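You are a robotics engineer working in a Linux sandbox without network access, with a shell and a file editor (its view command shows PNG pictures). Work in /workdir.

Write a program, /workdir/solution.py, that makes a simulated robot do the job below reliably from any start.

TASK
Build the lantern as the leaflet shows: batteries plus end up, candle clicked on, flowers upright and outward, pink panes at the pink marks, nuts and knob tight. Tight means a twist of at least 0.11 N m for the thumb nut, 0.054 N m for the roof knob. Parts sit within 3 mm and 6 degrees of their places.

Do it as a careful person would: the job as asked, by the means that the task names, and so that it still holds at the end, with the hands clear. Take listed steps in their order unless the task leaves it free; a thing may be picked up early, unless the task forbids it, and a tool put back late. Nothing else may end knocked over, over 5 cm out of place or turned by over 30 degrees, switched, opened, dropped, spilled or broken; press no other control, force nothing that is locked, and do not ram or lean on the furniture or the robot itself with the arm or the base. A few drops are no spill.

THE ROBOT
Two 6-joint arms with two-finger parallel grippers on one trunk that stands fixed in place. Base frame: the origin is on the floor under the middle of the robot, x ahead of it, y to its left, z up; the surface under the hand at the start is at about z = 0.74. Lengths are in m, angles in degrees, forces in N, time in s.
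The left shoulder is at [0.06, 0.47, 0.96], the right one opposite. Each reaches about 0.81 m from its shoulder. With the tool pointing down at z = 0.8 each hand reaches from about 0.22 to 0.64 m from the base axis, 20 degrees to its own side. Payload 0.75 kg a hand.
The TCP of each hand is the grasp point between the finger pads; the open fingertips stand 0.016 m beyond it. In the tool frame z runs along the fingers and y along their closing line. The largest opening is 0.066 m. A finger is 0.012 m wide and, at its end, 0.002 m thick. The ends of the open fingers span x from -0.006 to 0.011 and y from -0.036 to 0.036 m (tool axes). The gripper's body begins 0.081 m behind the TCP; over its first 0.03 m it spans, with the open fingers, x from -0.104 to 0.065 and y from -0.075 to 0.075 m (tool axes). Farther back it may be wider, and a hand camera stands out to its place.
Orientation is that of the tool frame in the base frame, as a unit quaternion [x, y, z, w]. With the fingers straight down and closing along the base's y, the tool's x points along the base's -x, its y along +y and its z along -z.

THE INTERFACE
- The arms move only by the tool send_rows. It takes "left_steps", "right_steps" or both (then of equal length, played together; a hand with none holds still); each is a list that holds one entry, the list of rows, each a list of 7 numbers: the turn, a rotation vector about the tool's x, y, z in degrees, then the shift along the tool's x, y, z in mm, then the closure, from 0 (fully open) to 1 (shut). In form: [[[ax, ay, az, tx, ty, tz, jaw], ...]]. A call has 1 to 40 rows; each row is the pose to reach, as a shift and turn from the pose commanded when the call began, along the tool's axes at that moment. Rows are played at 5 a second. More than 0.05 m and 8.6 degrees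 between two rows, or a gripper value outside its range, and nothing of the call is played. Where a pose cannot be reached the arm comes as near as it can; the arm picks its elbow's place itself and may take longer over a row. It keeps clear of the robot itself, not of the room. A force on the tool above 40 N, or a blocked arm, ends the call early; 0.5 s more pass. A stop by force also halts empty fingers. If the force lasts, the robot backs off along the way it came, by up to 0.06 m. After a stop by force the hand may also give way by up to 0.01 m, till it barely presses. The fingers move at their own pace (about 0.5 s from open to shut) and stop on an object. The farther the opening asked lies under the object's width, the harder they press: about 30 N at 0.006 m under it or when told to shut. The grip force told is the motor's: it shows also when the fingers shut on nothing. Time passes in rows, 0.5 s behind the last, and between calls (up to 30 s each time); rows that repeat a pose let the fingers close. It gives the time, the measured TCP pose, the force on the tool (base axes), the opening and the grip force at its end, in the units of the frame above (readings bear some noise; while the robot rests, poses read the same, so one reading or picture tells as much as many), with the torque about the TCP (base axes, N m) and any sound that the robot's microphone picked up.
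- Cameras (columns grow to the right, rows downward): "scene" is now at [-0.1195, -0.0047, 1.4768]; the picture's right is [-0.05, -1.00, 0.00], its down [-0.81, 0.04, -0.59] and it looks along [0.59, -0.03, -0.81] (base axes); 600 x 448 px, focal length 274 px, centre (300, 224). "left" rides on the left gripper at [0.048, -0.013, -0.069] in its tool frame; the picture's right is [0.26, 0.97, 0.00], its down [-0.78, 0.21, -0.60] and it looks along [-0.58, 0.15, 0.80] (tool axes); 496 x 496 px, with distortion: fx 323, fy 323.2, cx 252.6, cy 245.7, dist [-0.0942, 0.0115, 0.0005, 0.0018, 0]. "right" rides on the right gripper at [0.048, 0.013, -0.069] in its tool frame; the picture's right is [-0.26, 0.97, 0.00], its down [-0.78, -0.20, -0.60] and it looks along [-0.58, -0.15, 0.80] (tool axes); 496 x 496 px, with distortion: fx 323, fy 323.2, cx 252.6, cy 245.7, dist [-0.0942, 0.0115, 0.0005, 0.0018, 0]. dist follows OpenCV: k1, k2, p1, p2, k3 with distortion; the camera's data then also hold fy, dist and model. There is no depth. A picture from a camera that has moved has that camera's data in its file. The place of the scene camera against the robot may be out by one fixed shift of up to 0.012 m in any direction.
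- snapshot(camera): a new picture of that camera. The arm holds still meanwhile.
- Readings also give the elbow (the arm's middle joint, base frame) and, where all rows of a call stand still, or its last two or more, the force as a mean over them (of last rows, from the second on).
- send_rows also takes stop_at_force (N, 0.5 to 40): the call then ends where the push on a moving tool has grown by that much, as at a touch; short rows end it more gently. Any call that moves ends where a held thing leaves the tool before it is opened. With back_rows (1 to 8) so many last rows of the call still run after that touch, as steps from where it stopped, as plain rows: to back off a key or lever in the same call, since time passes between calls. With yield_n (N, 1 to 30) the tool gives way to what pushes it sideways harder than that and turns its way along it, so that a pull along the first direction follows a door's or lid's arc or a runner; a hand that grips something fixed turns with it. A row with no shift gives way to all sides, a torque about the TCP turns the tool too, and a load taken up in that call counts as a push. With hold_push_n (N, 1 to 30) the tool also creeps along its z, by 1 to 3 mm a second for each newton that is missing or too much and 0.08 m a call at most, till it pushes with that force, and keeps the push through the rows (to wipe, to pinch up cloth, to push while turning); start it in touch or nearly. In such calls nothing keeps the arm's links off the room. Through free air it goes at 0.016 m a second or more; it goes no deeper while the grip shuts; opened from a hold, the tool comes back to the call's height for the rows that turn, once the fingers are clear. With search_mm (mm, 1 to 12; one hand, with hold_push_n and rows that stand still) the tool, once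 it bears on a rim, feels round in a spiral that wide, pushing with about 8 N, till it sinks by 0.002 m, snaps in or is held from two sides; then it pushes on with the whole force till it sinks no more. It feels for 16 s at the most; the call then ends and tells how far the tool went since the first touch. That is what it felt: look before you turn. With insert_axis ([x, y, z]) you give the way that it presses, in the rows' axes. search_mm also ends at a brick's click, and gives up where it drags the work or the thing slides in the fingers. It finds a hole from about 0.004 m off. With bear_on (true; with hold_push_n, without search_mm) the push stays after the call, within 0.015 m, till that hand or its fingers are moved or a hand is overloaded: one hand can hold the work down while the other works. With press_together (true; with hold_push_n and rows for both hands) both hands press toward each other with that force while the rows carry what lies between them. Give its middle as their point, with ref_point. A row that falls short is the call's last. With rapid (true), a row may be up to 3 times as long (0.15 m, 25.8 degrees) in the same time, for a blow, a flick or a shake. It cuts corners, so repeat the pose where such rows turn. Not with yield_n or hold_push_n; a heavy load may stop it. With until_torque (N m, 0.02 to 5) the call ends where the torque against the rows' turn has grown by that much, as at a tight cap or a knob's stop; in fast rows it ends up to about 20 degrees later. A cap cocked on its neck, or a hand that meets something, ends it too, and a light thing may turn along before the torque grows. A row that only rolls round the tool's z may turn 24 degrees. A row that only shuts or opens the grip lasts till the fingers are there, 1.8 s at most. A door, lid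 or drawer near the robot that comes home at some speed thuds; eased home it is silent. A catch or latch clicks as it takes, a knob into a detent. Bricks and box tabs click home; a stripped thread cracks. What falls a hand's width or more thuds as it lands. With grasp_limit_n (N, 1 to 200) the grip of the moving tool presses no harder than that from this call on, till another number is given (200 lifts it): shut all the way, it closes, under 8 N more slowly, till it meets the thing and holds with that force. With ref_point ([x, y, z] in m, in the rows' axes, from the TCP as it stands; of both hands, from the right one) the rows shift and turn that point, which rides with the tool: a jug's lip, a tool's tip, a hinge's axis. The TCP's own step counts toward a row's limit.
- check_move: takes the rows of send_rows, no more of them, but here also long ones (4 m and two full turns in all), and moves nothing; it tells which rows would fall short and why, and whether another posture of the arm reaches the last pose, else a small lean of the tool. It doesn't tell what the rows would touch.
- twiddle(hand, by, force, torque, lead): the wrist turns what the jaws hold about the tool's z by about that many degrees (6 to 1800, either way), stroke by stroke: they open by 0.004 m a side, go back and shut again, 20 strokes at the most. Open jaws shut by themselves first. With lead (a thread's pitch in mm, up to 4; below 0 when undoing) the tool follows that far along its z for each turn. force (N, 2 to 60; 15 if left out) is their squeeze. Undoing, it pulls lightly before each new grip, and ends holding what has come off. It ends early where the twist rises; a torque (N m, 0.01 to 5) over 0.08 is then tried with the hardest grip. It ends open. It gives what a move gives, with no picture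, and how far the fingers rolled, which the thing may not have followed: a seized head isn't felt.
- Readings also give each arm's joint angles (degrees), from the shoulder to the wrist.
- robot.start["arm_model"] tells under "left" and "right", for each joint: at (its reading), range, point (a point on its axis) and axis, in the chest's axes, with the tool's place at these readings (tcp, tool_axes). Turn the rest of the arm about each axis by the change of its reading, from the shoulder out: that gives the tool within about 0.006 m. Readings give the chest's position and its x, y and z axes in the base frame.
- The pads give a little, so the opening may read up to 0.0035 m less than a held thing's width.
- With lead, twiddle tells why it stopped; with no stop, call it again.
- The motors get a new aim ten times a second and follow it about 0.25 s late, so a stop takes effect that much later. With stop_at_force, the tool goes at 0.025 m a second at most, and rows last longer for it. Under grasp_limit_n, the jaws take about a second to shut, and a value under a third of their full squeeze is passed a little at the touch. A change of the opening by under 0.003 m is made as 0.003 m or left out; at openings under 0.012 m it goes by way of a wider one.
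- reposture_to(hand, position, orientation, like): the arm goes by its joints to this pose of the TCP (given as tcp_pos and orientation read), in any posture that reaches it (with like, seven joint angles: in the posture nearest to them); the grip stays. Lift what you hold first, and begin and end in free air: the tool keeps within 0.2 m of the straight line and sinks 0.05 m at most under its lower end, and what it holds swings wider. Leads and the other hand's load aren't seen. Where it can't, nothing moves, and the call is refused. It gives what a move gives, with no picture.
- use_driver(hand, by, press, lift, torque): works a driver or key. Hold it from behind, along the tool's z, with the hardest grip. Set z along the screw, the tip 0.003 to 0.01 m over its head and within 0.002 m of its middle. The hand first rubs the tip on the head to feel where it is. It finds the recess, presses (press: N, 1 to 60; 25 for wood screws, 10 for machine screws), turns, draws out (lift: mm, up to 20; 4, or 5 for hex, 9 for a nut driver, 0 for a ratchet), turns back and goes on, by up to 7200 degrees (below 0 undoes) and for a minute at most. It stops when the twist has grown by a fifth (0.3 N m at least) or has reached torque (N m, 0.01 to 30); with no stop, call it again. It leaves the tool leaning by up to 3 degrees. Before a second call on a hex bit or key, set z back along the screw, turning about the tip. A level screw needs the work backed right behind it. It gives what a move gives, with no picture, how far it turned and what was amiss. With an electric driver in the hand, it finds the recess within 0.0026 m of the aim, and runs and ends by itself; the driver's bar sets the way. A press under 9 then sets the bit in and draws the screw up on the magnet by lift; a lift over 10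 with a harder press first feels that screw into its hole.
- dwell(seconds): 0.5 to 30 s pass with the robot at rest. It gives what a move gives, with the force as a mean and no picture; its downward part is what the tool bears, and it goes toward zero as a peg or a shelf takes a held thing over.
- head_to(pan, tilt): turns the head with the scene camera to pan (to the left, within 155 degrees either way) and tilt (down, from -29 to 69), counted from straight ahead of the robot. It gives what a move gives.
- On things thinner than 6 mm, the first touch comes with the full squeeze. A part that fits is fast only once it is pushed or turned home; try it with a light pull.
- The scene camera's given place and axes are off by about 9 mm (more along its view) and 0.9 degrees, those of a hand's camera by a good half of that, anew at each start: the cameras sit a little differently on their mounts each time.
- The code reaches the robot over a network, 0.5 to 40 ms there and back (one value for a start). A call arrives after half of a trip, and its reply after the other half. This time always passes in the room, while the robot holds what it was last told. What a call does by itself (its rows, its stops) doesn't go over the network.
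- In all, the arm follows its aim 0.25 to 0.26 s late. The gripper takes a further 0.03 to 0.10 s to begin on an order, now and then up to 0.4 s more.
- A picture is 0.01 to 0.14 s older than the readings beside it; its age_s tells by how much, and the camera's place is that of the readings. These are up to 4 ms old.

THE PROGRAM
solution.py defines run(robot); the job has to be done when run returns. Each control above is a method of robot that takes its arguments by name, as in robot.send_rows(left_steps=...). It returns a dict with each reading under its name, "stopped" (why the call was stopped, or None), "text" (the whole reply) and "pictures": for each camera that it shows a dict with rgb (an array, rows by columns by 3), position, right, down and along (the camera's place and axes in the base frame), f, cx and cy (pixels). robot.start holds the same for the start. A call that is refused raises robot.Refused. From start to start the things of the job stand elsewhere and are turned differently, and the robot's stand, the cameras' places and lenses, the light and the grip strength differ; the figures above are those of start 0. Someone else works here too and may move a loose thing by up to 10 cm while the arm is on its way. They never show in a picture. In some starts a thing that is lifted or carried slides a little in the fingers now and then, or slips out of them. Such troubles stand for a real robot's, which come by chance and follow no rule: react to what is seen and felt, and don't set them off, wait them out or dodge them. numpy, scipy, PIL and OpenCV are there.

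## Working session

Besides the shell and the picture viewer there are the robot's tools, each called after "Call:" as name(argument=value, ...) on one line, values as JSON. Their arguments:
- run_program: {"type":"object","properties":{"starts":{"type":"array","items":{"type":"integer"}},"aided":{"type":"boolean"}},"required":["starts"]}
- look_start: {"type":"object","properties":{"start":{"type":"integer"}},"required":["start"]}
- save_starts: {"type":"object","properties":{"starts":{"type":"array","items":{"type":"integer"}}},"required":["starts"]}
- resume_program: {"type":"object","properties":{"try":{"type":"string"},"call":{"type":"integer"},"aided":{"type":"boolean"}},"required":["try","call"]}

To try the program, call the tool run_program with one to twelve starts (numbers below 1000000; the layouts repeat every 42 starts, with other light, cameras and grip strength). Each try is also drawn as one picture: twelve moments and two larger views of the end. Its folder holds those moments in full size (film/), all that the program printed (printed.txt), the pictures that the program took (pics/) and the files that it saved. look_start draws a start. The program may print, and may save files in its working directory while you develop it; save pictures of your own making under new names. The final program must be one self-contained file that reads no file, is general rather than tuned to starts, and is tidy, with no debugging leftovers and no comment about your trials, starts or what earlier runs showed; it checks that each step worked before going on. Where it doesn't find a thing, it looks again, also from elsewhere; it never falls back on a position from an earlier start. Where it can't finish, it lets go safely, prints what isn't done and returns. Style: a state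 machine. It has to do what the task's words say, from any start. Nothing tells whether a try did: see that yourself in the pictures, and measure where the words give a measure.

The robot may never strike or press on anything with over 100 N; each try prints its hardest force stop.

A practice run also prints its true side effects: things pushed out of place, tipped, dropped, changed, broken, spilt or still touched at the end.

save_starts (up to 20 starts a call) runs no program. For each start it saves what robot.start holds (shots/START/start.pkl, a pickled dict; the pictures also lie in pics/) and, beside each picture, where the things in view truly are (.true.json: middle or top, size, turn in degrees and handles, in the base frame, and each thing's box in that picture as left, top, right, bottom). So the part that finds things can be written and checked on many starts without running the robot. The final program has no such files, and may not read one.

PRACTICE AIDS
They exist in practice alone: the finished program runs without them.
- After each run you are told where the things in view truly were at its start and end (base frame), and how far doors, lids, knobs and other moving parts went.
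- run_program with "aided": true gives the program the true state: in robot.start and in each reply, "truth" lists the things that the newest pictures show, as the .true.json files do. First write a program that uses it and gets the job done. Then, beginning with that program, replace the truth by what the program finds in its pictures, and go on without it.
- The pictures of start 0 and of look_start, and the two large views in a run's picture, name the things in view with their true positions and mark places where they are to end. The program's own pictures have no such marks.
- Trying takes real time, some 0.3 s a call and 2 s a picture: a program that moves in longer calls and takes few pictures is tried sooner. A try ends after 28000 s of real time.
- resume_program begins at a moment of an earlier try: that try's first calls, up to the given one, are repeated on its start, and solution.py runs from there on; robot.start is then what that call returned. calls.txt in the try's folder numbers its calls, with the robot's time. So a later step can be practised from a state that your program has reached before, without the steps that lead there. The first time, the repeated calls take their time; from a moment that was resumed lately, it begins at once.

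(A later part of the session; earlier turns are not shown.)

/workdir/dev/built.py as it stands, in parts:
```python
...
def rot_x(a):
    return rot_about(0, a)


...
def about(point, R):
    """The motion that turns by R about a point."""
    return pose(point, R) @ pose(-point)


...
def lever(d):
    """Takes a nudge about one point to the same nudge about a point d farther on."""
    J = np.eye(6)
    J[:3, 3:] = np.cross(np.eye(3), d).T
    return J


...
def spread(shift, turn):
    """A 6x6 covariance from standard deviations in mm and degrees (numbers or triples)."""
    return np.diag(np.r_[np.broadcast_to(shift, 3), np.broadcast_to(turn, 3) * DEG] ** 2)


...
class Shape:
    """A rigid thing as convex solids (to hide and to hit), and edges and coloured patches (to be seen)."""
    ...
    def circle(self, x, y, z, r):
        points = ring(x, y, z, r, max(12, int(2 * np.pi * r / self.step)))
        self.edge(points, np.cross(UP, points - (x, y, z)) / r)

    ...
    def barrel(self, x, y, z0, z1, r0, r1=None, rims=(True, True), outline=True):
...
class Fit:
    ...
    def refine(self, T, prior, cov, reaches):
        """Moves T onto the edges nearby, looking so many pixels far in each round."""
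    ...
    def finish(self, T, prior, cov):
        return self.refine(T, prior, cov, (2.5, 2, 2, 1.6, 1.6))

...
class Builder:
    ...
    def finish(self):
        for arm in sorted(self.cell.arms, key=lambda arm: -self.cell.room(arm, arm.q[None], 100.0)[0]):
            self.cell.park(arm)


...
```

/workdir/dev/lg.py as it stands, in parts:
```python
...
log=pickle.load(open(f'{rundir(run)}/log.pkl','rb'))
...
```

```bash
cd /workdir/dev; cat > t_k8.py <<'E'
from harness import *
data=pickle.load(open('/workdir/v/brass2.pkl','rb'))
def nut_ends():
    s=Shape(0.6)
    s.barrel(0,0,0,3,6.4)
    s.barrel(0,0,3,12,11.3,rims=(False,False),outline=False)
    for z in (0,12): s.circle(0,0,z,3.15)
    return s
ENDS=nut_ends()
def ev(kind,T,ps):
    views=[(p,p.camera,p.hands) for p in ps]
    J=lever(-T[:3,:3]@kind.middle)
    m=Fit(views,[(kind.shape,np.eye(4))],(0.7,0.01)).finish(T,T,J@spread(0.7,2)@J.T)
    e=Fit(views,[(ENDS,np.eye(4))],(0.25,0.0)).refine(m.pose,m.pose,spread(0.05,0.05),(1.6,1.6))
    return m,e
FLIP=about(np.array([0,0,7.5]),rot_x(np.pi))
rows=[]
for tag,run,z,name,T,ps in data:
    if 'nut' not in name: continue
    m,e=ev(NUT,T,ps); m2,e2=ev(NUT,T@FLIP,ps)
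    rows.append((tag,run,z,m.share,m2.share,e.share,e2.share,e.count,e2.count,T[2,2],e.shares,e2.shares))
for tag in('inspect','hand','seat'):
    r=sorted([x for x in rows if x[0]==tag],key=lambda x:x[5]-x[6])
    print(tag,len(r),np.percentile([x[5]-x[6] for x in r],[5,25,50,75]))
    for x in r[:14 if tag!='seat' else 32]: print('  ',x[1],x[2],np.round(x[3:10],2),x[10],x[11])
E
time python t_k8.py
```

```text
inspect 149 [0.53 0.76 0.84 0.89]
   046_start200 1451 [  0.46   0.6    0.03   0.42 128.   280.     0.  ] [0.03 0.03] [0.48 0.36]
   046_start195 1308 [  0.76   0.71   0.26   0.48  65.   296.     1.  ] [0.08 0.45] [0.39 0.58]
   046_start204 1592 [  0.54   0.47   0.36   0.23 219.   188.    -0.  ] [0.44 0.29] [0.27 0.19]
   045_start144 1708 [  0.51   0.44   0.42   0.16 218.   203.    -0.  ] [0.49 0.34] [0.09 0.23]
   044_start98 1734 [  0.67   0.7    0.35   0.06 296.    64.    -1.  ] [0.32 0.38] [0.12 0.  ]
   046_start196 1385 [  0.62   0.64   0.38   0.09 293.    64.    -1.  ] [0.33 0.44] [0.15 0.02]
   046_start196 1406 [  0.62   0.64   0.32   0.01 297.    64.    -1.  ] [0.35 0.3 ] [0.   0.01]
   044_start86 1833 [  0.62   0.49   0.66   0.16 206.   182.    -0.01] [0.87 0.45] [0.07 0.24]
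   046_start205 871 [  0.74   0.54   0.66   0.1   64.   295.     1.  ] [0.6  0.72] [0.04 0.16]
   044_start119 1175 [  0.7    0.5    0.7    0.13  99.   299.     0.84] [0.92 0.47] [0.09 0.18]
   045_start145 1527 [  0.72   0.52   0.68   0.11  64.   296.     1.  ] [0.71 0.65] [0.05 0.17]
   045_start145 732 [  0.73   0.53   0.68   0.1   64.   299.     1.  ] [0.7  0.66] [0.02 0.17]
   045_start136 1244 [  0.66   0.45   0.68   0.06  94.   294.     0.85] [0.85 0.51] [0.01 0.11]
   044_start96 810 [  0.76   0.55   0.73   0.09  64.   297.     1.  ] [0.75 0.71] [0.02 0.15]
hand 143 [0.21 0.4  0.51 0.64]
   046_start200 1460 [  0.46   0.69   0.08   0.62 144.    63.     0.02] [0.08] [0.62]
   046_start195 1320 [  0.47   0.59   0.11   0.54  68.   136.     1.  ] [0.11] [0.54]
   044_start98 1744 [  0.49   0.61   0.16   0.27 146.    32.    -1.  ] [0.16] [0.27]
   046_start196 1418 [  0.57   0.66   0.23   0.13 146.    32.    -1.  ] [0.23] [0.13]
   044_start86 1843 [  0.61   0.57   0.37   0.25 146.    46.    -0.02] [0.37] [0.25]
   045_start164 747 [  0.72   0.57   0.65   0.5   68.   117.     1.  ] [0.65] [0.5]
   046_start204 1601 [  0.62   0.6    0.34   0.15 147.    32.    -0.02] [0.34] [0.15]
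   044_start86 1674 [  0.7    0.51   0.33   0.12  32.   146.     0.86] [0.33] [0.12]
   045_start161 715 [  0.77   0.61   0.72   0.5   67.   117.     1.  ] [0.72] [0.5]
   045_start144 1720 [  0.61   0.53   0.4    0.17 147.    37.    -0.03] [0.4] [0.17]
   044_start119 650 [  0.81   0.63   0.77   0.51  68.   112.     1.  ] [0.77] [0.51]
   046_start183 1352 [  0.68   0.48   0.39   0.13  32.   143.     1.  ] [0.39] [0.13]
   045_start137 1314 [  0.63   0.46   0.48   0.19  32.   139.     1.  ] [0.48] [0.19]
   046_start184 1316 [  0.65   0.45   0.46   0.14  32.   141.     1.  ] [0.46] [0.14]
seat 164 [-0.17  0.52  0.59  0.67]
   046_start200 3132 [  0.63   0.65   0.34   0.58  85.   294.     1.  ] [0.31 0.37] [0.5  0.65]
   046_start200 2710 [  0.69   0.69   0.33   0.55  81.   296.     1.  ] [0.3  0.36] [0.49 0.61]
   046_start200 1909 [  0.7    0.7    0.32   0.52  85.   297.     1.  ] [0.32 0.32] [0.48 0.57]
   046_start200 2331 [  0.76   0.72   0.35   0.54  86.   294.     1.  ] [0.33 0.37] [0.49 0.6 ]
   046_start200 1486 [  0.66   0.66   0.33   0.53  84.   296.     1.  ] [0.3  0.37] [0.51 0.55]
   046_start200 3343 [  0.67   0.67   0.36   0.56  85.   296.     1.  ] [0.36 0.37] [0.52 0.59]
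   046_start200 2921 [  0.66   0.66   0.37   0.56  82.   295.     1.  ] [0.42 0.32] [0.51 0.61]
   046_start195 1556 [  0.63   0.62   0.33   0.51  84.   295.     1.  ] [0.35 0.31] [0.51 0.52]
   046_start195 2191 [  0.62   0.61   0.33   0.5   86.   296.     1.  ] [0.33 0.32] [0.51 0.49]
   046_start200 2542 [  0.76   0.73   0.4    0.56  88.   294.     1.  ] [0.35 0.45] [0.5  0.63]
   046_start200 2119 [  0.69   0.67   0.39   0.55  87.   298.     1.  ] [0.36 0.42] [0.53 0.56]
   046_start200 1698 [  0.7    0.68   0.32   0.46  84.   295.     1.  ] [0.27 0.38] [0.37 0.55]
   046_start195 2404 [  0.67   0.65   0.36   0.49  90.   292.     1.  ] [0.29 0.43] [0.4  0.58]
   046_start195 1980 [  0.69   0.67   0.32   0.44  87.   293.     1.  ] [0.28 0.35] [0.29 0.59]
   046_start195 2825 [  0.63   0.61   0.36   0.48  87.   293.     1.  ] [0.34 0.39] [0.5  0.47]
   046_start195 1769 [  0.67   0.63   0.38   0.48  89.   292.     1.  ] [0.28 0.48] [0.4  0.57]
   046_start195 1344 [  0.6    0.58   0.32   0.41  86.   296.     1.  ] [0.27 0.38] [0.3  0.53]
   046_start195 2615 [  0.7    0.65   0.38   0.46  87.   298.     1.  ] [0.29 0.48] [0.35 0.57]
   046_start195 3037 [  0.72   0.67   0.51   0.48  89.   299.     1.  ] [0.55 0.47] [0.38 0.58]
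   046_start195 3248 [  0.71   0.65   0.51   0.46  87.   297.     1.  ] [0.51 0.5 ] [0.34 0.58]
   046_start204 1619 [  0.71   0.65   0.57   0.26 196.   205.     1.  ] [0.77 0.37] [0.19 0.32]
   044_start89 1232 [  0.67   0.55   0.67   0.31  98.   279.     1.  ] [0.57 0.78] [0.59 0.04]
   045_start145 764 [  0.63   0.46   0.5    0.1  112.   296.     1.  ] [0.41 0.59] [0.11 0.09]
   046_start197 1389 [  0.65   0.48   0.62   0.22 102.   273.     1.  ] [0.46 0.78] [0.31 0.13]
   044_start123 709 [  0.63   0.47   0.54   0.12 125.   296.     1.  ] [0.42 0.67] [0.13 0.11]
   044_start119 670 [  0.65   0.45   0.57   0.14 138.   280.     1.  ] [0.62 0.52] [0.16 0.13]
   044_start122 988 [  0.68   0.51   0.64   0.2  120.   277.     1.  ] [0.78 0.49] [0.2 0.2]
   045_start144 1523 [  0.72   0.55   0.61   0.17 115.   296.     1.  ] [0.6  0.62] [0.22 0.12]
   046_start183 709 [  0.63   0.46   0.54   0.1  118.   296.     1.  ] [0.44 0.65] [0.1  0.09]
   044_start101 1464 [  0.67   0.5    0.59   0.15 119.   296.     1.  ] [0.56 0.62] [0.19 0.1 ]
   045_start144 1740 [  0.69   0.56   0.55   0.11 177.   219.     1.  ] [0.73 0.38] [0.2  0.01]
   046_start189 1306 [  0.62   0.44   0.55   0.09 100.   299.     1.  ] [0.38 0.72] [0.15 0.04]
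real	0m19.173s
user	0m16.800s
sys	0m2.493s
```

```bash
cd /workdir/dev; cat > t_k9.py <<'E'
from harness import *
data=pickle.load(open('/workdir/v/brass2.pkl','rb'))
def knob_ends(base):
    s=Shape(0.6)
    s.barrel(0,0,0,3,7)
    s.barrel(0,0,3,13,12.8,12.5,rims=(False,False),outline=False)
    for z0, z1, r0, r1 in ((13, 15.3, 11, 9.6), (15.3, 17.3, 9.6, 5.6), (17.3, 18, 5.6, 1.5)):
        s.barrel(0, 0, z0, z1, r0, r1, rims=(base and z0==13, False))
    s.circle(0,0,0,3)
    return s
def ev(kind,T,ps):
    views=[(p,p.camera,p.hands) for p in ps]
    J=lever(-T[:3,:3]@kind.middle)
    m=Fit(views,[(kind.shape,np.eye(4))],(0.7,0.01)).finish(T,T,J@spread(0.7,2)@J.T)
    e=Fit(views,[(ENDS,np.eye(4))],(0.25,0.0)).refine(m.pose,m.pose,spread(0.05,0.05),(1.6,1.6))
    return m,e
FLIP=about(np.array([0,0,8]),rot_x(np.pi))
for base in (0,1):
  ENDS=knob_ends(base)
  rows=[]
  for tag,run,z,name,T,ps in data:
    if 'nut' in name: continue
    m,e=ev(KNOB,T,ps); m2,e2=ev(KNOB,T@FLIP,ps)
    rows.append((tag,run,z,m.share,m2.share,e.share,e2.share,e.count,e2.count,T[2,2],e.shares,e2.shares))
  for tag in('inspect','hand','seat'):
    r=sorted([x for x in rows if x[0]==tag],key=lambda x:x[5]-x[6])
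    print(tag,len(r),np.percentile([x[5]-x[6] for x in r],[5,25,50,75]))
    for k,x in enumerate(r):
        if k<6 or x[9]<0.9: print('  ',x[1],x[2],np.round(x[3:10],2),x[10],x[11])
E
time python t_k9.py
```

```text
inspect 34 [-0.53 -0.11 -0.09 -0.07]
   045_start145 2047 [  0.63   0.66   0.     0.6   16.   311.     1.  ] [] [0.56 0.64]
   045_start145 2339 [  0.69   0.65   0.     0.55   8.   309.     1.  ] [] [0.41 0.69]
   045_start145 1760 [  0.62   0.6    0.     0.51  16.   311.     1.  ] [] [0.51 0.52]
   044_start92 1773 [  0.6    0.4    0.     0.16  16.   313.     1.  ] [] [0.11 0.21]
   046_start183 1527 [  0.65   0.42   0.     0.15  16.   311.     1.  ] [] [0.12 0.17]
   046_start184 1492 [  0.64   0.45   0.     0.14  16.   313.     1.  ] [] [0.27 0.02]
   046_start197 1567 [  0.66   0.39   0.     0.11  16.   315.     0.9 ] [] [0.08 0.14]
   045_start161 1640 [  0.59   0.4    0.     0.07  16.   314.     0.9 ] [] [0.03 0.12]
   045_start139 1494 [  0.49   0.3    0.     0.05  22.   315.     0.86] [0.61] [0.05 0.06]
   046_start187 1908 [  0.6    0.57   0.57   0.   313.    16.    -1.  ] [0.49 0.64] []
   046_start193 1533 [  0.68   0.65   0.64   0.   313.    16.    -1.  ] [0.58 0.7 ] []
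hand 35 [-0.3  -0.14 -0.09  0.  ]
   045_start145 2348 [ 0.38  0.59  0.01  0.48 76.   77.    1.  ] [0.01] [0.48]
   045_start145 1772 [  0.61   0.51   0.     0.38   0.   157.     1.  ] [] [0.38]
   044_start119 1647 [  0.5    0.23   0.     0.27  22.   155.     0.9 ] [0.51] [0.27]
   045_start136 1618 [  0.74   0.43   0.     0.24   0.   156.     1.  ] [] [0.24]
   044_start89 1596 [  0.83   0.46   0.     0.18   0.   157.     1.  ] [] [0.18]
   046_start204 1791 [  0.82   0.51   0.     0.16   0.   153.     1.  ] [] [0.16]
   046_start205 1611 [  0.54   0.28   0.     0.05   8.   156.     0.89] [] [0.05]
   045_start139 1503 [  0.51   0.15   0.27   0.16  32.   155.     0.87] [0.27] [0.16]
   045_start161 1650 [  0.59   0.29   0.34   0.18  29.   155.     0.9 ] [0.34] [0.18]
   046_start193 1543 [  0.56   0.66   0.43   0.   153.     8.    -1.  ] [0.43] []
   046_start197 1576 [  0.54   0.33   0.63   0.1   64.   158.     0.9 ] [0.63] [0.1]
   046_start187 1919 [  0.64   0.58   0.53   0.   154.     8.    -1.  ] [0.53] []
seat 32 [-0.19  0.16  0.33  0.38]
   044_start123 1586 [  0.65   0.37   0.     0.22  16.   311.     1.  ] [] [0.18 0.26]
   044_start107 1493 [  0.63   0.37   0.     0.2   22.   310.     1.  ] [] [0.18 0.23]
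   044_start122 1730 [  0.62   0.4    0.     0.19  18.   310.     1.  ] [] [0.12 0.25]
   044_start110 1577 [  0.64   0.43   0.     0.14  16.   311.     1.  ] [] [0.17 0.11]
   046_start189 1519 [  0.63   0.45   0.     0.13  20.   309.     1.  ] [] [0.1  0.17]
   046_start196 1663 [  0.62   0.42   0.     0.12  21.   309.     1.  ] [] [0.06 0.18]
inspect 34 [-0.51 -0.06 -0.01  0.06]
   045_start145 2047 [  0.63   0.66   0.01   0.6  206.   311.     1.  ] [0.   0.01] [0.56 0.64]
   045_start145 2339 [  0.69   0.65   0.02   0.55 204.   309.     1.  ] [0.   0.03] [0.41 0.69]
   045_start145 1760 [  0.62   0.6    0.01   0.51 221.   311.     1.  ] [0.02 0.  ] [0.51 0.52]
   044_start92 1773 [  0.6    0.4    0.01   0.16 211.   313.     1.  ] [0.02 0.  ] [0.11 0.21]
   044_start89 1584 [  0.67   0.44   0.02   0.14 221.   314.     1.  ] [0.03 0.01] [0.06 0.22]
   046_start183 1527 [  0.65   0.42   0.03   0.15 221.   311.     1.  ] [0.03 0.03] [0.12 0.17]
   046_start197 1567 [  0.66   0.39   0.02   0.11 196.   315.     0.9 ] [0.02 0.01] [0.08 0.14]
   045_start161 1640 [  0.59   0.4    0.08   0.07 223.   314.     0.9 ] [0.07 0.1 ] [0.03 0.12]
   045_start139 1494 [  0.49   0.3    0.15   0.05 212.   315.     0.86] [0.16 0.13] [0.05 0.06]
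   046_start187 1908 [  0.6    0.57   0.57   0.01 313.   211.    -1.  ] [0.49 0.64] [0.01 0.01]
   046_start193 1533 [  0.68   0.65   0.64   0.02 313.   210.    -1.  ] [0.58 0.7 ] [0.01 0.03]
hand 35 [-0.15 -0.07 -0.04  0.04]
   045_start145 1772 [  0.61   0.51   0.06   0.38 115.   157.     1.  ] [0.06] [0.38]
   045_start136 1618 [  0.74   0.43   0.02   0.24 115.   156.     1.  ] [0.02] [0.24]
   046_start204 1791 [  0.82   0.51   0.04   0.16 115.   153.     1.  ] [0.04] [0.16]
   046_start189 1485 [  0.78   0.4    0.03   0.14 115.   157.     1.  ] [0.03] [0.14]
   044_start89 1596 [  0.83   0.46   0.08   0.18 115.   157.     1.  ] [0.08] [0.18]
   046_start202 1825 [  0.84   0.48   0.06   0.14 115.   153.     1.  ] [0.06] [0.14]
   044_start119 1647 [  0.5    0.23   0.22   0.27  93.   155.     0.9 ] [0.22] [0.27]
   045_start161 1650 [  0.59   0.29   0.14   0.18  99.   155.     0.9 ] [0.14] [0.18]
   045_start139 1503 [  0.51   0.15   0.14   0.16 102.   155.     0.87] [0.14] [0.16]
   046_start205 1611 [  0.54   0.28   0.04   0.05  88.   156.     0.89] [0.04] [0.05]
   046_start197 1576 [  0.54   0.33   0.38   0.1  125.   158.     0.9 ] [0.38] [0.1]
   046_start193 1543 [  0.56   0.66   0.43   0.03 153.   123.    -1.  ] [0.43] [0.03]
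   046_start187 1919 [  0.64   0.58   0.53   0.06 154.   119.    -1.  ] [0.53] [0.06]
seat 32 [-0.05  0.01  0.06  0.12]
   045_start139 1530 [  0.6    0.34   0.11   0.18 192.   315.     1.  ] [0.15 0.07] [0.17 0.19]
   045_start164 1737 [  0.43   0.34   0.21   0.27 260.   331.     1.  ] [0.32 0.1 ] [0.3  0.25]
   045_start126 1654 [  0.66   0.45   0.12   0.16 228.   313.     1.  ] [0.15 0.09] [0.16 0.16]
   044_start96 1728 [  0.54   0.31   0.1    0.14 196.   314.     1.  ] [0.15 0.06] [0.16 0.12]
   044_start101 2193 [  0.45   0.33   0.2    0.23 236.   319.     1.  ] [0.2 0.2] [0.19 0.27]
   046_start189 1519 [  0.63   0.45   0.13   0.13 212.   309.     1.  ] [0.19 0.07] [0.1  0.17]
real	0m7.796s
user	0m7.624s
sys	0m0.334s
```

```bash
cd /workdir; for s in 183 184 187 189 193 196 197 202 204 205; do echo "== $s"; grep -n -E "Trouble|stopped|Traceback|jammed" runs/046_start$s/printed.txt | cut -c1-200; tail -2 runs/046_start$s/printed.txt; done
```

```text
== 183
136:Trouble: the corner post is not where it was
The lantern is built.
calls 1737 time 5558 cpu 169 MB 215 goals left 0
== 184
56:Trouble: the battery is not where it was
The lantern is built.
calls 1703 time 4996 cpu 161 MB 216 goals left 0
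== 187
272:Trouble: the left hand is held back by something
329:Trouble: the arm does not reach
526:   !! call 1225 stopped: stopped in row 8 (right hand): the held thing left the tool; the commanded pose is now the measured one
527:Trouble: the thumb nut slipped out of the fingers
The lantern is built.
calls 2150 time 7176 cpu 196 MB 219 goals left 0
== 189
The lantern is built.
calls 1713 time 5509 cpu 159 MB 221 goals left 0
== 193
The lantern is built.
calls 1790 time 5643 cpu 185 MB 210 goals left 0
== 196
298:Trouble: the pink pane does not go in
572:Trouble: missed the thumb nut
585:   !! call 1415 stopped: stopped in row 7 (right hand): the force on the tool passed its limit at 50 N (the readings are from after the stop); the commanded pose is now the measured one
The lantern is built.
calls 1849 time 5688 cpu 177 MB 209 goals left 0
== 197
514:Trouble: the thumb nut is not where it was
The lantern is built.
calls 1775 time 5349 cpu 192 MB 215 goals left 0
== 202
82:Trouble: no free way for the left arm
88:Trouble: no free way for the left arm
94:Trouble: no free way for the left arm
The lantern is built.
calls 2056 time 6489 cpu 175 MB 212 goals left 0
== 204
26:Trouble: the battery holder is not where it was
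287:Trouble: the arm does not reach
294:Trouble: the arm does not reach
301:Trouble: the arm does not reach
The lantern is built.
calls 1998 time 6068 cpu 181 MB 214 goals left 0
== 205
78:Trouble: the battery is not where it was
178:Trouble: found no battery
258:Trouble: found no battery
581:Trouble: the left arm was stopped: out of reach
The lantern is built.
calls 1818 time 5406 cpu 279 MB 219 goals left 0
```

```bash
cd /workdir; sed -n 560,610p runs/046_start196/printed.txt | cut -c1-200; echo ======; sed -n 262,335p runs/046_start187/printed.txt | cut -c1-200
```

```text
[1377] inspect thumb nut
  seen [-231. -267.   -5.] [(' nut', 62, 97, 2, 179), (' nut', 63, 93, 2, 0), (' nut', 48, 86, 2, 0), (' nut', 26, 77, 0, 90)]
[1385] plan thumb nut
  chain 11.12 hand_over right 7
[1385] pick thumb nut
  before grasp 0.62 156 [ 0.11  0.52  0.02 -0.09 -0.24  0.01]
   !! call 1391 right hand out of reach, approached as far as the arm can: row 2 (row 2: the arm would meet the robot's body; short by 0.004 m and 0.0 degrees)
   !! call 1392 right hand out of reach, approached as far as the arm can: row 2 (row 2: the arm would meet the robot's body; short by 0.004 m and 1.0 degrees)
   !! call 1393 right hand out of reach, approached as far as the arm can: row 2 (row 2: the arm would meet the robot's body; short by 0.004 m and 1.0 degrees)
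   !! call 1394 right hand out of reach, approached as far as the arm can: row 2 (row 2: the arm would meet the robot's body; short by 0.004 m and 1.0 degrees)
  approach miss [ 0.11 -0.2  12.01]
  gap 12.2 of 22.6
Trouble: missed the thumb nut
[1395] recover thumb nut
[1398] choose thumb nut
  time 4134 cpu 140
[1398] inspect thumb nut
  seen [-231. -267.   -6.] [(' nut', 61, 81, 2, 179), (' nut', 61, 80, 2, 179), (' nut', 48, 84, 1, 0), ('knob', 18, 76, 0, 0)]
[1406] plan thumb nut
  chain 14.03 hand_over right 7
[1406] pick thumb nut
  before grasp 0.63 156 [ 0.44  0.06  0.02  0.03 -0.07 -0.  ]
   !! call 1412 right hand out of reach, approached as far as the arm can: row 3 (row 3: the arm would meet the robot's body; short by 0.003 m and 0.0 degrees)
   !! call 1413 right hand out of reach, approached as far as the arm can: row 2 (row 2: the arm would meet the robot's body; short by 0.004 m and 1.0 degrees)
   !! call 1414 right hand out of reach, approached as far as the arm can: row 2 (row 2: the arm would meet the robot's body; short by 0.004 m and 1.0 degrees)
   !! call 1415 stopped: stopped in row 7 (right hand): the force on the tool passed its limit at 50 N (the readings are from after the stop); the commanded pose is now the measured one
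  approach miss [-1.56 -2.01  1.34]
  gap 21.5 of 22.6
  in hand [0.57] [-0.11  0.11  0.14  0.24 -0.16 -0.03]  [ 5.1  -5.94 -3.03]
[1418] plan thumb nut
  chain 7.75 hand_over  7
[1418] hand_over thumb nut
  in hand [0.5  0.79] [-0.34  0.26 -0.03  0.15 -0.09 -0.08]  [ 5.09 -5.81 -3.01]
  approach miss [-0.99  0.67 -0.55]
  gap 21.5 of 22.6
  in hand [0.79 0.55] [-0.24 -0.14  0.53  0.18  0.16  0.21]  [ 5.1  -5.77 -3.  ]
[1434] plan thumb nut
  chain 0.49 place left 7
[1434] place thumb nut
  in hand [0.77 0.74] [-0.58 -0.02  0.52 -0.62  0.56 -0.73]  [ 5.   -5.76 -2.95]
  hover miss [-0.62  0.28  0.  ] [1.87 0.22 0.  ]
  entered [ 1.9  -0.64  0.26]
  entered [-1.48 -0.06 -3.04]
  down 3.0 [-1.31 -0.64 -0.89]
[1453] verify thumb nut
  seat (array([0.82, 0.71]), array([-0.81, -0.67,  6.31,  0.37, -0.12, -0.  ]))
  seated [-0.81 -0.67  6.31  0.37 -0.12 -0.  ] base [ 4.94 -5.88 -3.32]
[1455] screw thumb nut
  stroke right 397.5 150.0 0.0
  height 5.85 creep [-0.61 -1.1 ] pull [0.04 1.38] aside [-0.8  0.2] [ 4.6  -7.26 -3.49]
  height 5.22 creep [-1.69  1.07] pull [0.99 0.96] aside [-0.9   1.24] [ 3.37 -6.83 -4.04]
======
  chain 4.79 place left 0.0
[442] pick corner post
  before grasp 0.82 132 [ 1.55 -0.62  0.03  0.07 -0.09 -0.19]
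  approach miss [ 0.39 -1.21  0.57]
  gap 29.6 of 31.0
  in hand [0.68] [-0.07  0.3  -0.16 -0.26 -0.32  0.21]  [ 3.17  1.53 -0.13]
[452] plan corner post
  chain 3.15 place left 0.0
[452] place corner post
  in hand [0.5  0.65] [-1.01  0.01 -2.59 -0.17 -0.06 -0.19] wide [ 3.2   1.58 -0.13]
Trouble: the left hand is held back by something
[460] recover corner post
  in hand [0.73] [ 0.79  0.08  2.44 -0.02 -2.03 -0.08] wide [ 3.2   1.58 -0.13]
[463] plan corner post
  chain 5.23 hand_over  0.0
[463] hand_over corner post
  in hand [0.56 0.82] [ 1.18 -0.43 -1.48  0.86  0.14  0.69]  [ 3.2   1.58 -0.13]
  approach miss [ 0.25 -0.12 -1.3 ]
  gap 21.2 of 22.0
  in hand [0.68 0.75] [ 0.11 -0.27 -0.67 -1.25  0.47 -0.23]  [ 3.2   1.58 -0.13]
[479] plan corner post
  chain 0.54 place right 0.0
[479] place corner post
  in hand [0.57 0.91] [ 0.27 -0.09  0.51 -0.34 -0.24  0.04]  [ 3.22  1.57 -0.14]
  hover miss [0.18 1.7  2.55] [-0.18  0.97  0.  ]
  entered [-0.08  0.39 -9.09]
  down 114.3 [-0.1  -0.8  -2.49]
  down 97.4 [-0.23 -0.79 -3.72]
  down 80.5 [-0.06 -0.86 -3.14]
  down 63.6 [-0.38 -0.72 -2.94]
  down 46.7 [ 0.96 -0.16 -1.49]
  down 29.8 [0.85 0.13 0.  ]
  down 12.9 [ 0.66 -1.13 -1.17]
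  down -4.0 [ 1.57 -0.55  0.35]
[504] verify corner post
  seat (array([0.77, 0.74]), array([ 0.44, -0.05,  1.52,  0.04,  0.06, -0.75]))
  seated [ 0.44 -0.05  1.52  0.04  0.06 -0.75] base [ 3.37  1.52 -0.18]
[506] advance corner post
[506] choose 
  time 965 cpu 76
[506] inspect pink pane
  seen [   3. -180.   56.] [('pane', 71, 100, 2, 2), ('pane', 71, 100, 2, 2)]
[515] plan pink pane
  chain 14.54 hand_over right 24
[515] pick pink pane
  before grasp 0.77 143 [-0.06 -0.    0.01  0.04  0.01 -0.05]
  approach miss [-0.07 -1.43 -0.42]
  gap 1.8 of 3.0
  in hand [0.7] [-0.08 -0.08 -0.11 -0.1  -0.11 -0.  ]  [ 3.43  1.57 -0.14]
[529] plan pink pane
  chain 14.39 hand_over  24
[529] hand_over pink pane
  in hand [0.64 0.8 ] [ 0.24  0.32 -0.79  0.05  0.14  0.07]  [ 3.4   1.59 -0.14]
  approach miss [ 0.1  -0.08  0.84]
  gap 1.8 of 3.0
  in hand [0.67 0.75] [ 0.14  0.02  0.    0.07  0.04 -0.14]  [ 3.41  1.59 -0.14]
[545] plan pink pane
  chain 8.88 hand_over  24
[545] hand_over pink pane
  in hand [0.94 0.75] [ 1.27  0.93  6.83  0.39 -1.37  0.51] wide [ 3.41  1.59 -0.14]
  approach miss [0.65 0.74 0.26]
  gap 1.8 of 3.0
  in hand [0.55 0.77] [ 2.24 -0.58 -2.11 -0.28 -1.69 -0.22]  [ 3.44  1.54 -0.12]
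[564] plan pink pane
  chain 5.35 place right 24
[564] place pink pane
  in hand [0.61 0.79] [ 3.75  0.41 -2.22  0.35  0.33  0.42]  [ 3.44  1.57 -0.11]
Trouble: the arm does not reach
[572] recover pink pane
  in hand [0.63] [-0.65  0.07 -0.1   0.02 -1.03 -0.27]  [ 3.44  1.57 -0.11]
[575] plan pink pane
  chain 11.99 hand_over  36
[575] hand_over pink pane
  in hand [0.51 0.53] [ 2.07  0.13 -0.7  -0.12  1.13  0.11]  [ 3.44  1.58 -0.11]
```

```bash
cd /workdir; sed -n 66,112p runs/046_start202/printed.txt | cut -c1-200; echo ======; sed -n 276,322p runs/046_start204/printed.txt | cut -c1-200; echo =====; sed -n 570,595p runs/046_start205/printed.txt | cut -c1-200
```

```text
  seated [ 0.71 -1.42 -0.26  0.03 -0.11  0.  ] base [ 0.08  0.27 -0.03]
[126] advance battery
[126] choose 
  time 292 cpu 30
[126] inspect battery
  seen [-233.  117.   -4.] [('tery', 65, 85, 2, 89), ('tery', 62, 84, 2, 90), ('tery', 59, 25, 2, 89), ('tery', 24, 21, 0, 90)]
[135] plan battery
  chain 4.67 place left 24
[135] pick battery
  before grasp 0.61 140 [ 0.82  0.02 -0.02 -0.01  0.07 -0.02]
  approach miss [ 0.16 -0.84  0.09]
  gap 12.6 of 14.0
  in hand [0.69] [ 0.66  0.04  0.26 -0.01 -0.73  0.61]  [ 0.11  0.23 -0.01]
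[145] plan battery
  chain 3.32 place left 24
[145] place battery
Trouble: no free way for the left arm
[145] recover battery
  in hand [0.69] [ 0.02  0.02  0.13 -0.   -0.04  0.01]  [ 0.11  0.23 -0.01]
[146] plan battery
  chain 7.32 place left 24
[146] place battery
Trouble: no free way for the left arm
[146] recover battery
  in hand [0.69] [ 0.    0.    0.06 -0.   -0.03  0.02]  [ 0.11  0.23 -0.01]
[147] plan battery
  chain 11.32 place left 24
[147] place battery
Trouble: no free way for the left arm
[147] recover battery
  in hand [0.68] [-0.    0.    0.03 -0.    0.   -0.  ]  [ 0.11  0.23 -0.01]
[148] plan battery
  chain 13.78 hand_over  24
[148] hand_over battery
  in hand [0.7  0.72] [-0.02 -0.26  0.3   0.09  1.36 -0.53]  [ 0.11  0.23 -0.01]
  approach miss [0.35 0.71 0.22]
  gap 12.5 of 14.0
  in hand [0.71 0.72] [ 0.31 -0.31  0.45 -0.09 -0.37  0.01]  [ 0.11  0.23 -0.01]
[164] plan battery
  chain 7.85 hand_over  24
[164] hand_over battery
  in hand [0.58 0.69] [-0.21  0.23  0.68 -0.17  0.37 -0.  ]  [ 0.13  0.16 -0.01]
  approach miss [-0.1   0.8  -1.44]
  gap 12.5 of 14.0
  in hand [0.74 0.7 ] [-0.62  0.13  0.06 -0.07  0.35 -0.13]  [ 0.12  0.1  -0.02]
[181] plan battery
  chain 3.01 place left 24
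======
[459] plan pink pane
  chain 7.56 hand_over  24
[459] hand_over pink pane
  in hand [0.79 0.82] [ 0.57  0.66  2.94  0.14 -0.62  0.3 ]  [ 0.47  0.19 -0.01]
  approach miss [ 1.33  0.46 -0.68]
  gap 1.8 of 3.0
  in hand [0.71 0.71] [-1.52 -0.3   1.97 -0.38 -0.38 -0.09]  [ 0.47  0.19 -0.01]
[477] plan pink pane
  chain 2.85 place right 24
[477] place pink pane
  in hand [0.78 0.8 ] [ 2.81  0.14 -1.95  0.39 -0.16  0.34]  [0.42 0.24 0.  ]
Trouble: the arm does not reach
[485] recover pink pane
  in hand [0.76] [0.17 0.05 0.18 0.   0.1  0.02]  [0.42 0.24 0.  ]
[488] plan pink pane
  chain 6.28 place right 36
[488] place pink pane
  in hand [0.77 0.82] [ 0.05 -0.   -0.2  -0.   -0.03  0.  ]  [0.37 0.27 0.01]
Trouble: the arm does not reach
[495] recover pink pane
  in hand [0.75] [-0.09  0.01  0.23 -0.01  0.03 -0.  ]  [0.37 0.27 0.01]
[498] plan pink pane
  chain 10.27 place right 36
[498] place pink pane
  in hand [0.76 0.81] [ 0.29  0.05 -0.4   0.04 -0.06 -0.01]  [0.37 0.26 0.  ]
Trouble: the arm does not reach
[505] recover pink pane
  in hand [0.75] [-0.26 -0.03  0.37 -0.04  0.09  0.01]  [0.37 0.26 0.  ]
[508] plan pink pane
  chain 12.65 hand_over  36
[508] hand_over pink pane
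  in hand [0.82 0.65] [ 0.01  0.33  0.27 -0.05 -0.29 -0.2 ]  [ 0.38  0.26 -0.01]
  approach miss [ 0.04 -0.2  -1.37]
  gap 1.8 of 3.0
  in hand [0.77 0.83] [ 0.59 -0.17  0.59  0.02 -0.01 -0.07]  [ 0.39  0.24 -0.02]
[524] plan pink pane
  chain 7.15 hand_over  36
[524] hand_over pink pane
  in hand [0.79 0.82] [-0.48  0.01  0.07  0.03  0.43  0.02]  [ 0.39  0.24 -0.02]
  approach miss [0.4  0.37 1.04]
  gap 1.8 of 3.0
  in hand [0.77 0.67] [-0.7   0.13  0.6  -0.09  0.06  0.12]  [ 0.38  0.24 -0.02]
[540] plan pink pane
  chain 2.79 place right 36
[540] place pink pane
  in hand [0.79 0.6 ] [ 0.67 -0.16 -0.88  0.15 -0.36  0.03]  [ 0.38  0.26 -0.02]
  hover miss [-1.05 -0.02 -2.57] [-1.22 -0.15  0.  ]
=====
[871] plan thumb nut
  chain 1.91 place right 7
[871] pick thumb nut
  before grasp 0.75 119 [ 0.04  0.12  0.    0.06  0.   -0.  ]
  approach miss [1.1  0.65 0.07]
  gap 21.7 of 22.6
  in hand [0.72] [ 0.21 -0.22 -0.09  0.37  3.19  0.31]  [ 0.61  1.05 -0.02]
[880] plan thumb nut
  chain 0.6 place right 7
[880] place thumb nut
   !! call 886 left hand out of reach, approached as far as the arm can: row 29 (row 29: the arm would meet the robot's body; short by 0.008 m and 2.0 degrees)
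Trouble: the left arm was stopped: out of reach
[886] recover thumb nut
  in hand [0.8] [ 0.65  0.12  0.32  0.81 -0.26  0.61]  [0.28 0.8  0.01]
[887] plan thumb nut
  chain 4.6 place right 7
[887] place thumb nut
  in hand [0.8] [ 0.01 -0.13 -0.85  0.51 -0.21  0.38] wide [0.24 0.7  0.03]
  hover miss [-0.24 -0.01 -0.12] [0.57 0.   0.  ]
  entered [ 0.39 -0.52 -4.05]
  down 3.0 [ 0.65 -0.07  0.04]
[902] verify thumb nut
  seat (array([0.66, 0.81]), array([-0.51, -0.94,  6.16,  0.07, -0.04, -0.  ]))
  seated [-0.51 -0.94  6.16  0.07 -0.04 -0.  ] base [ 0.48  0.74 -0.03]
[904] screw thumb nut
  stroke left 375.0 127.5 40.0
```

```bash
cd /workdir; cat src/s50_arm.py; grep -n "failed" src/*.py
```

```text
from s30_vision import *


# ---------------------------------------------------------------- moving an arm

STIFFNESS = np.array([80, 225, 240, 30, 80, 9]) * 1000.0


class Trouble(Exception):
    """A step did not go as planned."""


def travel(a, b):
    """How far the hand's farthest corner moves between tool poses."""
    corners = np.array([[0, 0, 60.0], [-100, 0, -90], [0, 75, -90], [0, -75, -90]])
    return length(apply(a, corners) - apply(b, corners)).max(-1)


def subdivide(corners, step):
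    """Postures along the straight joint path through the corners, about step mm apart."""
    path = [corners[0]]
    for a, b in zip(corners, corners[1:]):
        T = forward(np.linspace(a, b, 5))[0]
        path += list(np.linspace(a, b, int(travel(T[:-1], T[1:]).sum() / step) + 2)[1:])


class Arm:
    """One arm: its readings, its calibration, and commands that allow for sag and friction.

    In a tight place its way_out holds the fingers' opening and the shift that get the hand free.
    """

    def __init__(self, robot, hand):
        self.robot, self.hand, self.partner = robot, hand, None
        self.cal = Calibration(hand, np.eye(4))
        self.held, self.grip, self.width = None, None, 0.0
        self.way_out = None
        self.jaw = 0.0
        self.bias, self.side = np.zeros(6), np.zeros(6)
        self.friction = np.array([0.1, 0.75, 0.2, 0.1, 0.1, 0.1]) * DEG
        self.heard, self.astray = "", False
        self.read(robot.start)
        self.aim = self.q.copy()
        self.command = forward(self.q)[0]

    def read(self, reply):
        p, quaternion = (reply[f"{self.hand}_{key}"] for key in ("tcp_pos", "orientation"))
        self.q = backward(pose(1000 * np.array(p) - SHOULDER[self.hand], Rotation.from_quat(quaternion).as_matrix()))
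        self.gap = 1000 * reply[f"{self.hand}_finger_gap"]
        self.force, self.torque = (np.array(reply[f"{self.hand}_{key}"]) for key in ("ft_force", "wrist_torque"))

    def call(self, control, **arguments):
        """Uses one of the robot's controls and takes both arms' readings from the reply."""
        reply = getattr(self.robot, control)(**arguments)
        self.read(reply)
        self.partner.read(reply)
        self.heard += "".join(line for line in reply["text"].splitlines() if line.startswith("heard"))
        return reply

    @property
    def tool(self):
        return self.cal.tool(self.q)

    @property
    def empty(self):
        """Whether the fingers have shut farther than the held part allows."""
        return self.gap < max(self.width - 5, 0.4)

    @property
    def shape(self):
        return gripper_shape(self.hand, self.gap)

    def sag(self, q):
        wrist = length(forward(q)[1][3, :2])
        return np.array([0, 0.0022 * wrist, 0.5, 0, 0, 0]) * DEG + self.bias

    def rows(self, commands, jaws):
        """Poses (in the shoulder's frame, as read) and closures as the argument of send_rows."""
        steps, turn = [], np.zeros(3)
        for D, jaw in zip(inverse(self.command) @ np.array(commands), jaws):
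            r = rot_log(D[:3, :3])
            turn = min((r, r - 2 * np.pi * unit(r)), key=lambda v: length(v - turn))
            steps.append([float(v) for v in (*turn / DEG, *D[:3, 3], jaw)])
        return {f"{self.hand}_steps": [steps]}

    def reaches(self, postures):
        """Asks the robot whether it would follow a path of postures to the end."""
        picks = np.unique(np.linspace(0, len(postures) - 1, 36).astype(int))
        commands = [forward(q - self.sag(q))[0] for q in np.asarray(postures)[picks]]
        try:
            return "short" not in self.robot.check_move(**self.rows(commands, [self.jaw] * len(commands)))["text"]
        except self.robot.Refused:
            return False

    def send(self, commands, jaw=None, **options):
        """Plays poses as rows; returns why the robot stopped, or None."""
        jaws = np.broadcast_to(self.jaw if jaw is None else jaw, len(commands))
        rows, last = [], self.command
        for T, closure in zip(commands, jaws):
            x = offset(T, last)
            n = int(max(length(x[:3]) / 48, length(x[3:]) / (8.3 * DEG))) + 1
            rows += [(nudged(last, x * k / n), closure) for k in range(1, n + 1)]
            last = T
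        for first in range(0, len(rows), 40):
            reply = self.call("send_rows", **self.rows(*zip(*rows[first:first + 40])), **options)
            self.command, self.jaw = rows[first:first + 40][-1]
            stopped = reply["stopped"] or ("out of reach" if "out of reach" in reply["text"] else None)
            if stopped:
                self.resume()
                self.astray = True
            if self.held and self.empty:
                raise Trouble(f"the {self.held.kind.name} slipped out of the fingers")
            if stopped:
                return stopped
        return None

    def resume(self):
        """After the robot has set its own aim, takes the present posture as the one commanded."""
        self.aim, self.side = self.q.copy(), np.zeros(6)
        self.command = forward(self.q - self.sag(self.q))[0]

    def play(self, postures, strain=0.0):
        """Goes through postures, one per row, leading each moving joint by its friction and by a strain.

        When the shoulder starts the other way, its lead is changed over gently, or the arm would overshoot.
        """
        commands = []
        for q in postures:
            side = np.where(np.abs(q - self.aim) > 0.04 * DEG, np.sign(q - self.aim), self.side)
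            leads = [(self.aim, self.side + share * (side - self.side)) for share in (0.6, 0.9) if not commands and side[1] != self.side[1]]
            commands += [forward(at - self.sag(at) + lead * self.friction + strain)[0] for at, lead in leads + [(q, side)]]
            self.aim, self.side = q, side
        return self.send(commands + commands[-1:])

    def strain(self, point, force):
        """How far the joints give when the hand pushes down at a point with a force."""
        return -force * self.cal.by_joints(self.aim, point)[2] / STIFFNESS

    def adapt(self, before):
        """Learns sag and friction from where a slow move through free air came to rest."""
        miss = np.clip(self.q - self.aim, -DEG, DEG) * ((self.aim - before) * self.side > 0.5 * DEG)
        self.bias += 0.2 * miss
        self.friction = np.clip(self.friction - 0.15 * miss * self.side, 0, 1.2 * DEG)

    def sweep(self, path, speeds):
        """A move through free air along postures, each passed at its speed in mm a row, easing in and out."""
        T = forward(path)[0]
        turns = length(Rotation.from_matrix(T[1:, :3, :3] @ np.swapaxes(T[:-1, :3, :3], 1, 2)).as_rotvec())
        way = np.r_[0, np.cumsum(np.maximum(length(np.diff(T[:, :3, 3], axis=0)), turns / DEG * 5.5) / speeds[1:] + 1e-6)]
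        n = int(way[-1]) + 3
        pace = np.minimum(np.minimum(np.arange(1, n + 1), np.arange(n, 0, -1)), 3) + 0.0
        marks = np.cumsum(pace) / pace.sum() * way[-1]
        return self.play(np.stack([np.interp(marks, way, path[:, j]) for j in range(6)], 1))

    def glide(self, goal, step=8.0, free=False, partly=False):
        """A straight move, step mm a row; if partly will do, as far as the arm reaches."""
        before, start = self.aim, self.cal.tool(self.aim)
        x, n = offset(goal, start), int(travel(goal, start) / step) + 1
        postures = self.cal.joints(np.array([nudged(start, x * k / n) for k in range(1, n + 1)]))
        reached = np.cumprod(joint_room(postures) > -6 * DEG) > 0
        if not reached.all() and not partly:
            raise Trouble("the arm does not reach")
        stopped = self.play(postures[reached])
        if free and not stopped:
            self.adapt(before)
        return stopped

    def miss(self, goal, point):
        return apply(self.tool, point) - apply(goal, point)

    def settle(self, goal, point, tolerance=1.0, height=2.0, tries=4, correction=0.0):
        """Corrects the aim in free air until a point of the tool is read to be where the goal has it.

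        Returns the correction, which is best kept for the next few millimetres.
        """
        correction = correction + np.zeros(3)
        for _ in range(tries):
            miss = self.miss(goal, point)
            miss *= np.r_[[length(miss[:2]) > tolerance] * 2, abs(miss[2]) > height]
            if not miss.any():
                break
            correction -= 0.7 * miss
            if length(correction) > 10:
                raise Trouble(f"the {self.hand} hand is held back by something")
            if self.glide(shifted(goal, correction), 4.0):
                raise Trouble(f"the {self.hand} arm was stopped")
        return correction

    def relax(self):
        """Stops pushing on whatever the hand touches."""
        pushing = self.command
        self.resume()
        command, self.command = self.command, pushing
        self.send([command])

    def open_to(self, gap):
        """Sets the fingers' opening; if they meet something on their way apart, they give way to it."""
        jaw = float(np.clip(1 - gap / WIDEST, 0, 1))
        if abs(jaw - self.jaw) > 0.03:
            self.send([self.command] * 2, jaw)
            if self.gap < gap - 10:
                self.send([self.command] * 4, jaw)
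            if self.gap < gap - 10:
                self.send([self.command] * 2, 1 - max(self.gap - 1, 0) / WIDEST)

    def shut(self, force=200):
        self.send([self.command] * 3, 1.0, grasp_limit_n=force)

    def repose(self, q):
        """Commands a posture outright, which also makes the commanded pose known again."""
        self.aim, self.side, self.astray = q, np.zeros(6), False
        self.command = forward(q - self.sag(q))[0]
        self.call("reposture_to", hand=self.hand, position=list((self.command[:3, 3] + SHOULDER[self.hand]) / 1000),
                  orientation=list(Rotation.from_matrix(self.command[:3, :3]).as_quat()))
src/s60_plan.py:42:def doubt(stance, failed):
src/s60_plan.py:43:    """The extra cost of a stance that is much like those that have failed."""
src/s60_plan.py:44:    return sum(4 * np.exp(-length(offset(stance.tool, other.tool) * np.repeat([1 / 30, 1 / (15 * DEG)], 3)) ** 2) for other in failed)
src/s60_plan.py:51:        self.cell, self.failed = cell, []
src/s60_plan.py:97:                    stance.cost += kind.costs[g] / 2 + doubt(stance, self.failed)
src/s60_plan.py:249:                direct.cost += doubt(direct, self.failed)
src/s80_job.py:146:        self.planner.failed.append(self.move)
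src/s80_job.py:148:        self.planner.failed.pop()
src/s80_job.py:162:        self.planner.failed.append(self.move)
src/s80_job.py:207:        self.part, self.passed_over, self.planner.failed, self.troubles, self.regrips = None, [], [], 0, 0
```

```bash
cd /workdir/dev; cat lg.py; python lg.py 046_start196 right 1408 1418; python - <<'E'
import pickle,numpy as np
np.set_printoptions(precision=2,suppress=True,linewidth=200)
L=pickle.load(open('/workdir/runs/046_start196/log.pkl','rb'))
for n,name,r,k in L:
    if 1411<=n<=1416:
        print(n,name); print(np.array(k['right_steps'][0]) if 'right_steps' in k else k); print(r['right_joint angles'],r['right_elbow'],r['right_tcp_pos'],r['right_ft_force'])
E
```

```text
from harness import *
run,hand,a,z=sys.argv[1],sys.argv[2],int(sys.argv[3]),int(sys.argv[4])
log=pickle.load(open(f'{rundir(run)}/log.pkl','rb'))
for n,name,r,k in log:
    if a<=n<=z:
        st=k.get(hand+'_steps')
        print(n,name[:6],r['t'],np.delete(r[hand+'_joint angles'],2),(1e3*np.array(r[hand+'_tcp_pos'])).round(1),r[hand+'_ft_force'],round(1e3*r[hand+'_finger_gap'],1),(len(st[0]),np.round(st[0][-1],1)) if st else '',r['stopped'] or '')
1409 send_r 2459.1 [ 50.1   8.7 136.3  -2.9  31.9   2.5] [ 248.4 -253.   802.4] [2.9, 3.8, -2.7] 37.0 (29, array([ 36. , -18.2, 161.8, -37.3,   2.1,  15.7,   0.4])) 
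1411 send_r 2461.6 [ 50.   15.4 136.8  -2.7  25.1   2.6] [ 247.1 -252.9  768.4] [0.1, 0.5, 3.1] 37.0 (9, array([-0.3,  1.6, -0.2,  7.2,  1.8, 39.1,  0.4])) 
1412 send_r 2462.7 [ 50.   16.7 136.8  -2.8  23.9   2.7] [ 247.1 -253.   762.5] [0.4, 0.7, 2.1] 37.0 (6, array([-0.1, -0. , -0.1,  0.6,  0.8, 14.3,  0.4])) 
1413 send_r 2463.7 [ 50.   16.7 136.8  -2.8  23.8   2.7] [ 247.  -253.1  762.4] [0.5, 0.6, 3.2] 37.0 (7, array([ 0.1,  0.1, -0.8, -1.5,  0.6, 14.9,  0.4])) 
1414 send_r 2464.6 [ 50.   16.7 136.8  -2.8  23.8   2.7] [ 246.9 -253.3  762.3] [0.6, -0.1, 2.6] 37.0 (8, array([-0.1, -0.1, -0.7, -2. ,  0.9, 17.7,  0.4])) 
1415 send_r 2466.4 [ 50.1  18.2 136.8  -3.1  22.8   3.1] [ 245.8 -254.4  755. ] [-1.1, -0.4, 5.7] 37.0 (9, array([-0.1, -0.1, -0.7, -2.6,  1.1, 20.5,  0.4])) stopped in row 7 (right hand): the force on the tool passed its limit at 50 N (the readings are from after the stop); the commanded pose is now the measured one
1416 send_r 2467.7 [ 50.1  18.1 136.8  -3.2  22.9   3.1] [ 245.9 -254.4  755.1] [-0.4, -1.3, 0.3] 21.5 (3, array([ 0., -0., -0.,  0.,  0.,  0.,  1.])) 
1417 send_r 2470.1 [ 49.9  11.5 136.7  -2.9  29.5   2.7] [ 246.9 -256.   787.5] [0.4, -0.2, -5.6] 21.5 (9, array([  0.3,  -1. ,   0.2,  -6.4,  -2. , -37.8,   1. ])) 
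1411 send_rows
[[ 0.    0.98 -0.02  3.05  0.11  4.75  0.45]
 [ 0.01  1.47 -0.04  4.6   0.16  7.11  0.45]
 [-0.04  1.63 -0.07  5.47  0.45 13.08  0.45]
 [-0.09  1.62 -0.1   5.81  0.73 18.28  0.45]
 [-0.14  1.61 -0.12  6.16  1.   23.48  0.45]
 [-0.19  1.6  -0.15  6.5   1.28 28.68  0.45]
 [-0.23  1.59 -0.17  6.85  1.56 33.88  0.45]
 [-0.28  1.58 -0.19  7.2   1.84 39.07  0.45]
 [-0.28  1.58 -0.19  7.2   1.84 39.07  0.45]]
[50.0, 15.4, 0.0, 136.8, -2.7, 25.1, 2.6] [0.148, -0.3651, 1.2332] [0.2471, -0.2529, 0.7684] [0.1, 0.5, 3.1]
1412 send_rows
[[-0.03 -0.01 -0.01  0.02  0.17  3.    0.45]
 [-0.06 -0.01 -0.03  0.16  0.34  5.82  0.45]
 [-0.09 -0.01 -0.04  0.3   0.5   8.65  0.45]
 [-0.12 -0.01 -0.05  0.44  0.67 11.47  0.45]
 [-0.14 -0.01 -0.06  0.59  0.83 14.29  0.45]
 [-0.14 -0.01 -0.06  0.59  0.83 14.29  0.45]]
[50.0, 16.7, 0.0, 136.8, -2.8, 23.9, 2.7] [0.152, -0.3599, 1.23] [0.2471, -0.253, 0.7625] [0.4, 0.7, 2.1]
1413 send_rows
[[ 0.04  0.34 -0.13  1.29 -0.08  2.44  0.45]
 [ 0.05  0.5  -0.2   1.94 -0.12  3.66  0.45]
 [ 0.06  0.55 -0.38  2.13  0.04  6.97  0.45]
 [ 0.06  0.11 -0.52 -1.43  0.22  9.06  0.45]
 [ 0.06  0.1  -0.67 -1.47  0.4  11.99  0.45]
 [ 0.06  0.09 -0.82 -1.5   0.57 14.92  0.45]
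 [ 0.06  0.09 -0.82 -1.5   0.57 14.92  0.45]]
[50.0, 16.7, 0.0, 136.8, -2.8, 23.8, 2.7] [0.152, -0.3599, 1.23] [0.247, -0.2531, 0.7624] [0.5, 0.6, 3.2]
1414 send_rows
[[-0.01  0.34 -0.04  1.29  0.06  2.44  0.45]
 [-0.01  0.51 -0.06  1.94  0.1   3.66  0.45]
 [-0.02  0.52 -0.19  2.05  0.26  6.95  0.45]
 [-0.04  0.48 -0.31  1.94  0.41  9.84  0.45]
 [-0.06  0.02 -0.43 -1.72  0.57 11.9   0.45]
 [-0.07 -0.02 -0.55 -1.84  0.72 14.81  0.45]
 [-0.08 -0.06 -0.67 -1.96  0.88 17.71  0.45]
 [-0.08 -0.06 -0.67 -1.96  0.88 17.71  0.45]]
[50.0, 16.7, 0.0, 136.8, -2.8, 23.8, 2.7] [0.152, -0.3599, 1.23] [0.2469, -0.2533, 0.7623] [0.6, -0.1, 2.6]
1415 send_rows
[[-0.01  0.08 -0.04 -0.82  0.07  1.91  0.45]
 [-0.01  0.12 -0.06 -1.23  0.1   2.87  0.45]
 [-0.03  0.1  -0.17 -1.58  0.27  6.08  0.45]
 [-0.04  0.07 -0.27 -1.79  0.43  8.97  0.45]
 [-0.06  0.04 -0.37 -2.    0.59 11.85  0.45]
 [-0.08  0.   -0.48 -2.21  0.75 14.74  0.45]
 [-0.09 -0.03 -0.58 -2.42  0.91 17.62  0.45]
 [-0.11 -0.06 -0.68 -2.63  1.07 20.5   0.45]
 [-0.11 -0.06 -0.68 -2.63  1.07 20.5   0.45]]
[50.1, 18.2, 0.0, 136.8, -3.1, 22.8, 3.1] [0.1561, -0.3549, 1.2259] [0.2458, -0.2544, 0.755] [-1.1, -0.4, 5.7]
1416 send_rows
[[ 0. -0. -0.  0.  0.  0.  1.]
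 [ 0. -0. -0.  0.  0.  0.  1.]
 [ 0. -0. -0.  0.  0.  0.  1.]]
[50.1, 18.1, 0.0, 136.8, -3.2, 22.9, 3.1] [0.1559, -0.3549, 1.2271] [0.2459, -0.2544, 0.7551] [-0.4, -1.3, 0.3]
```

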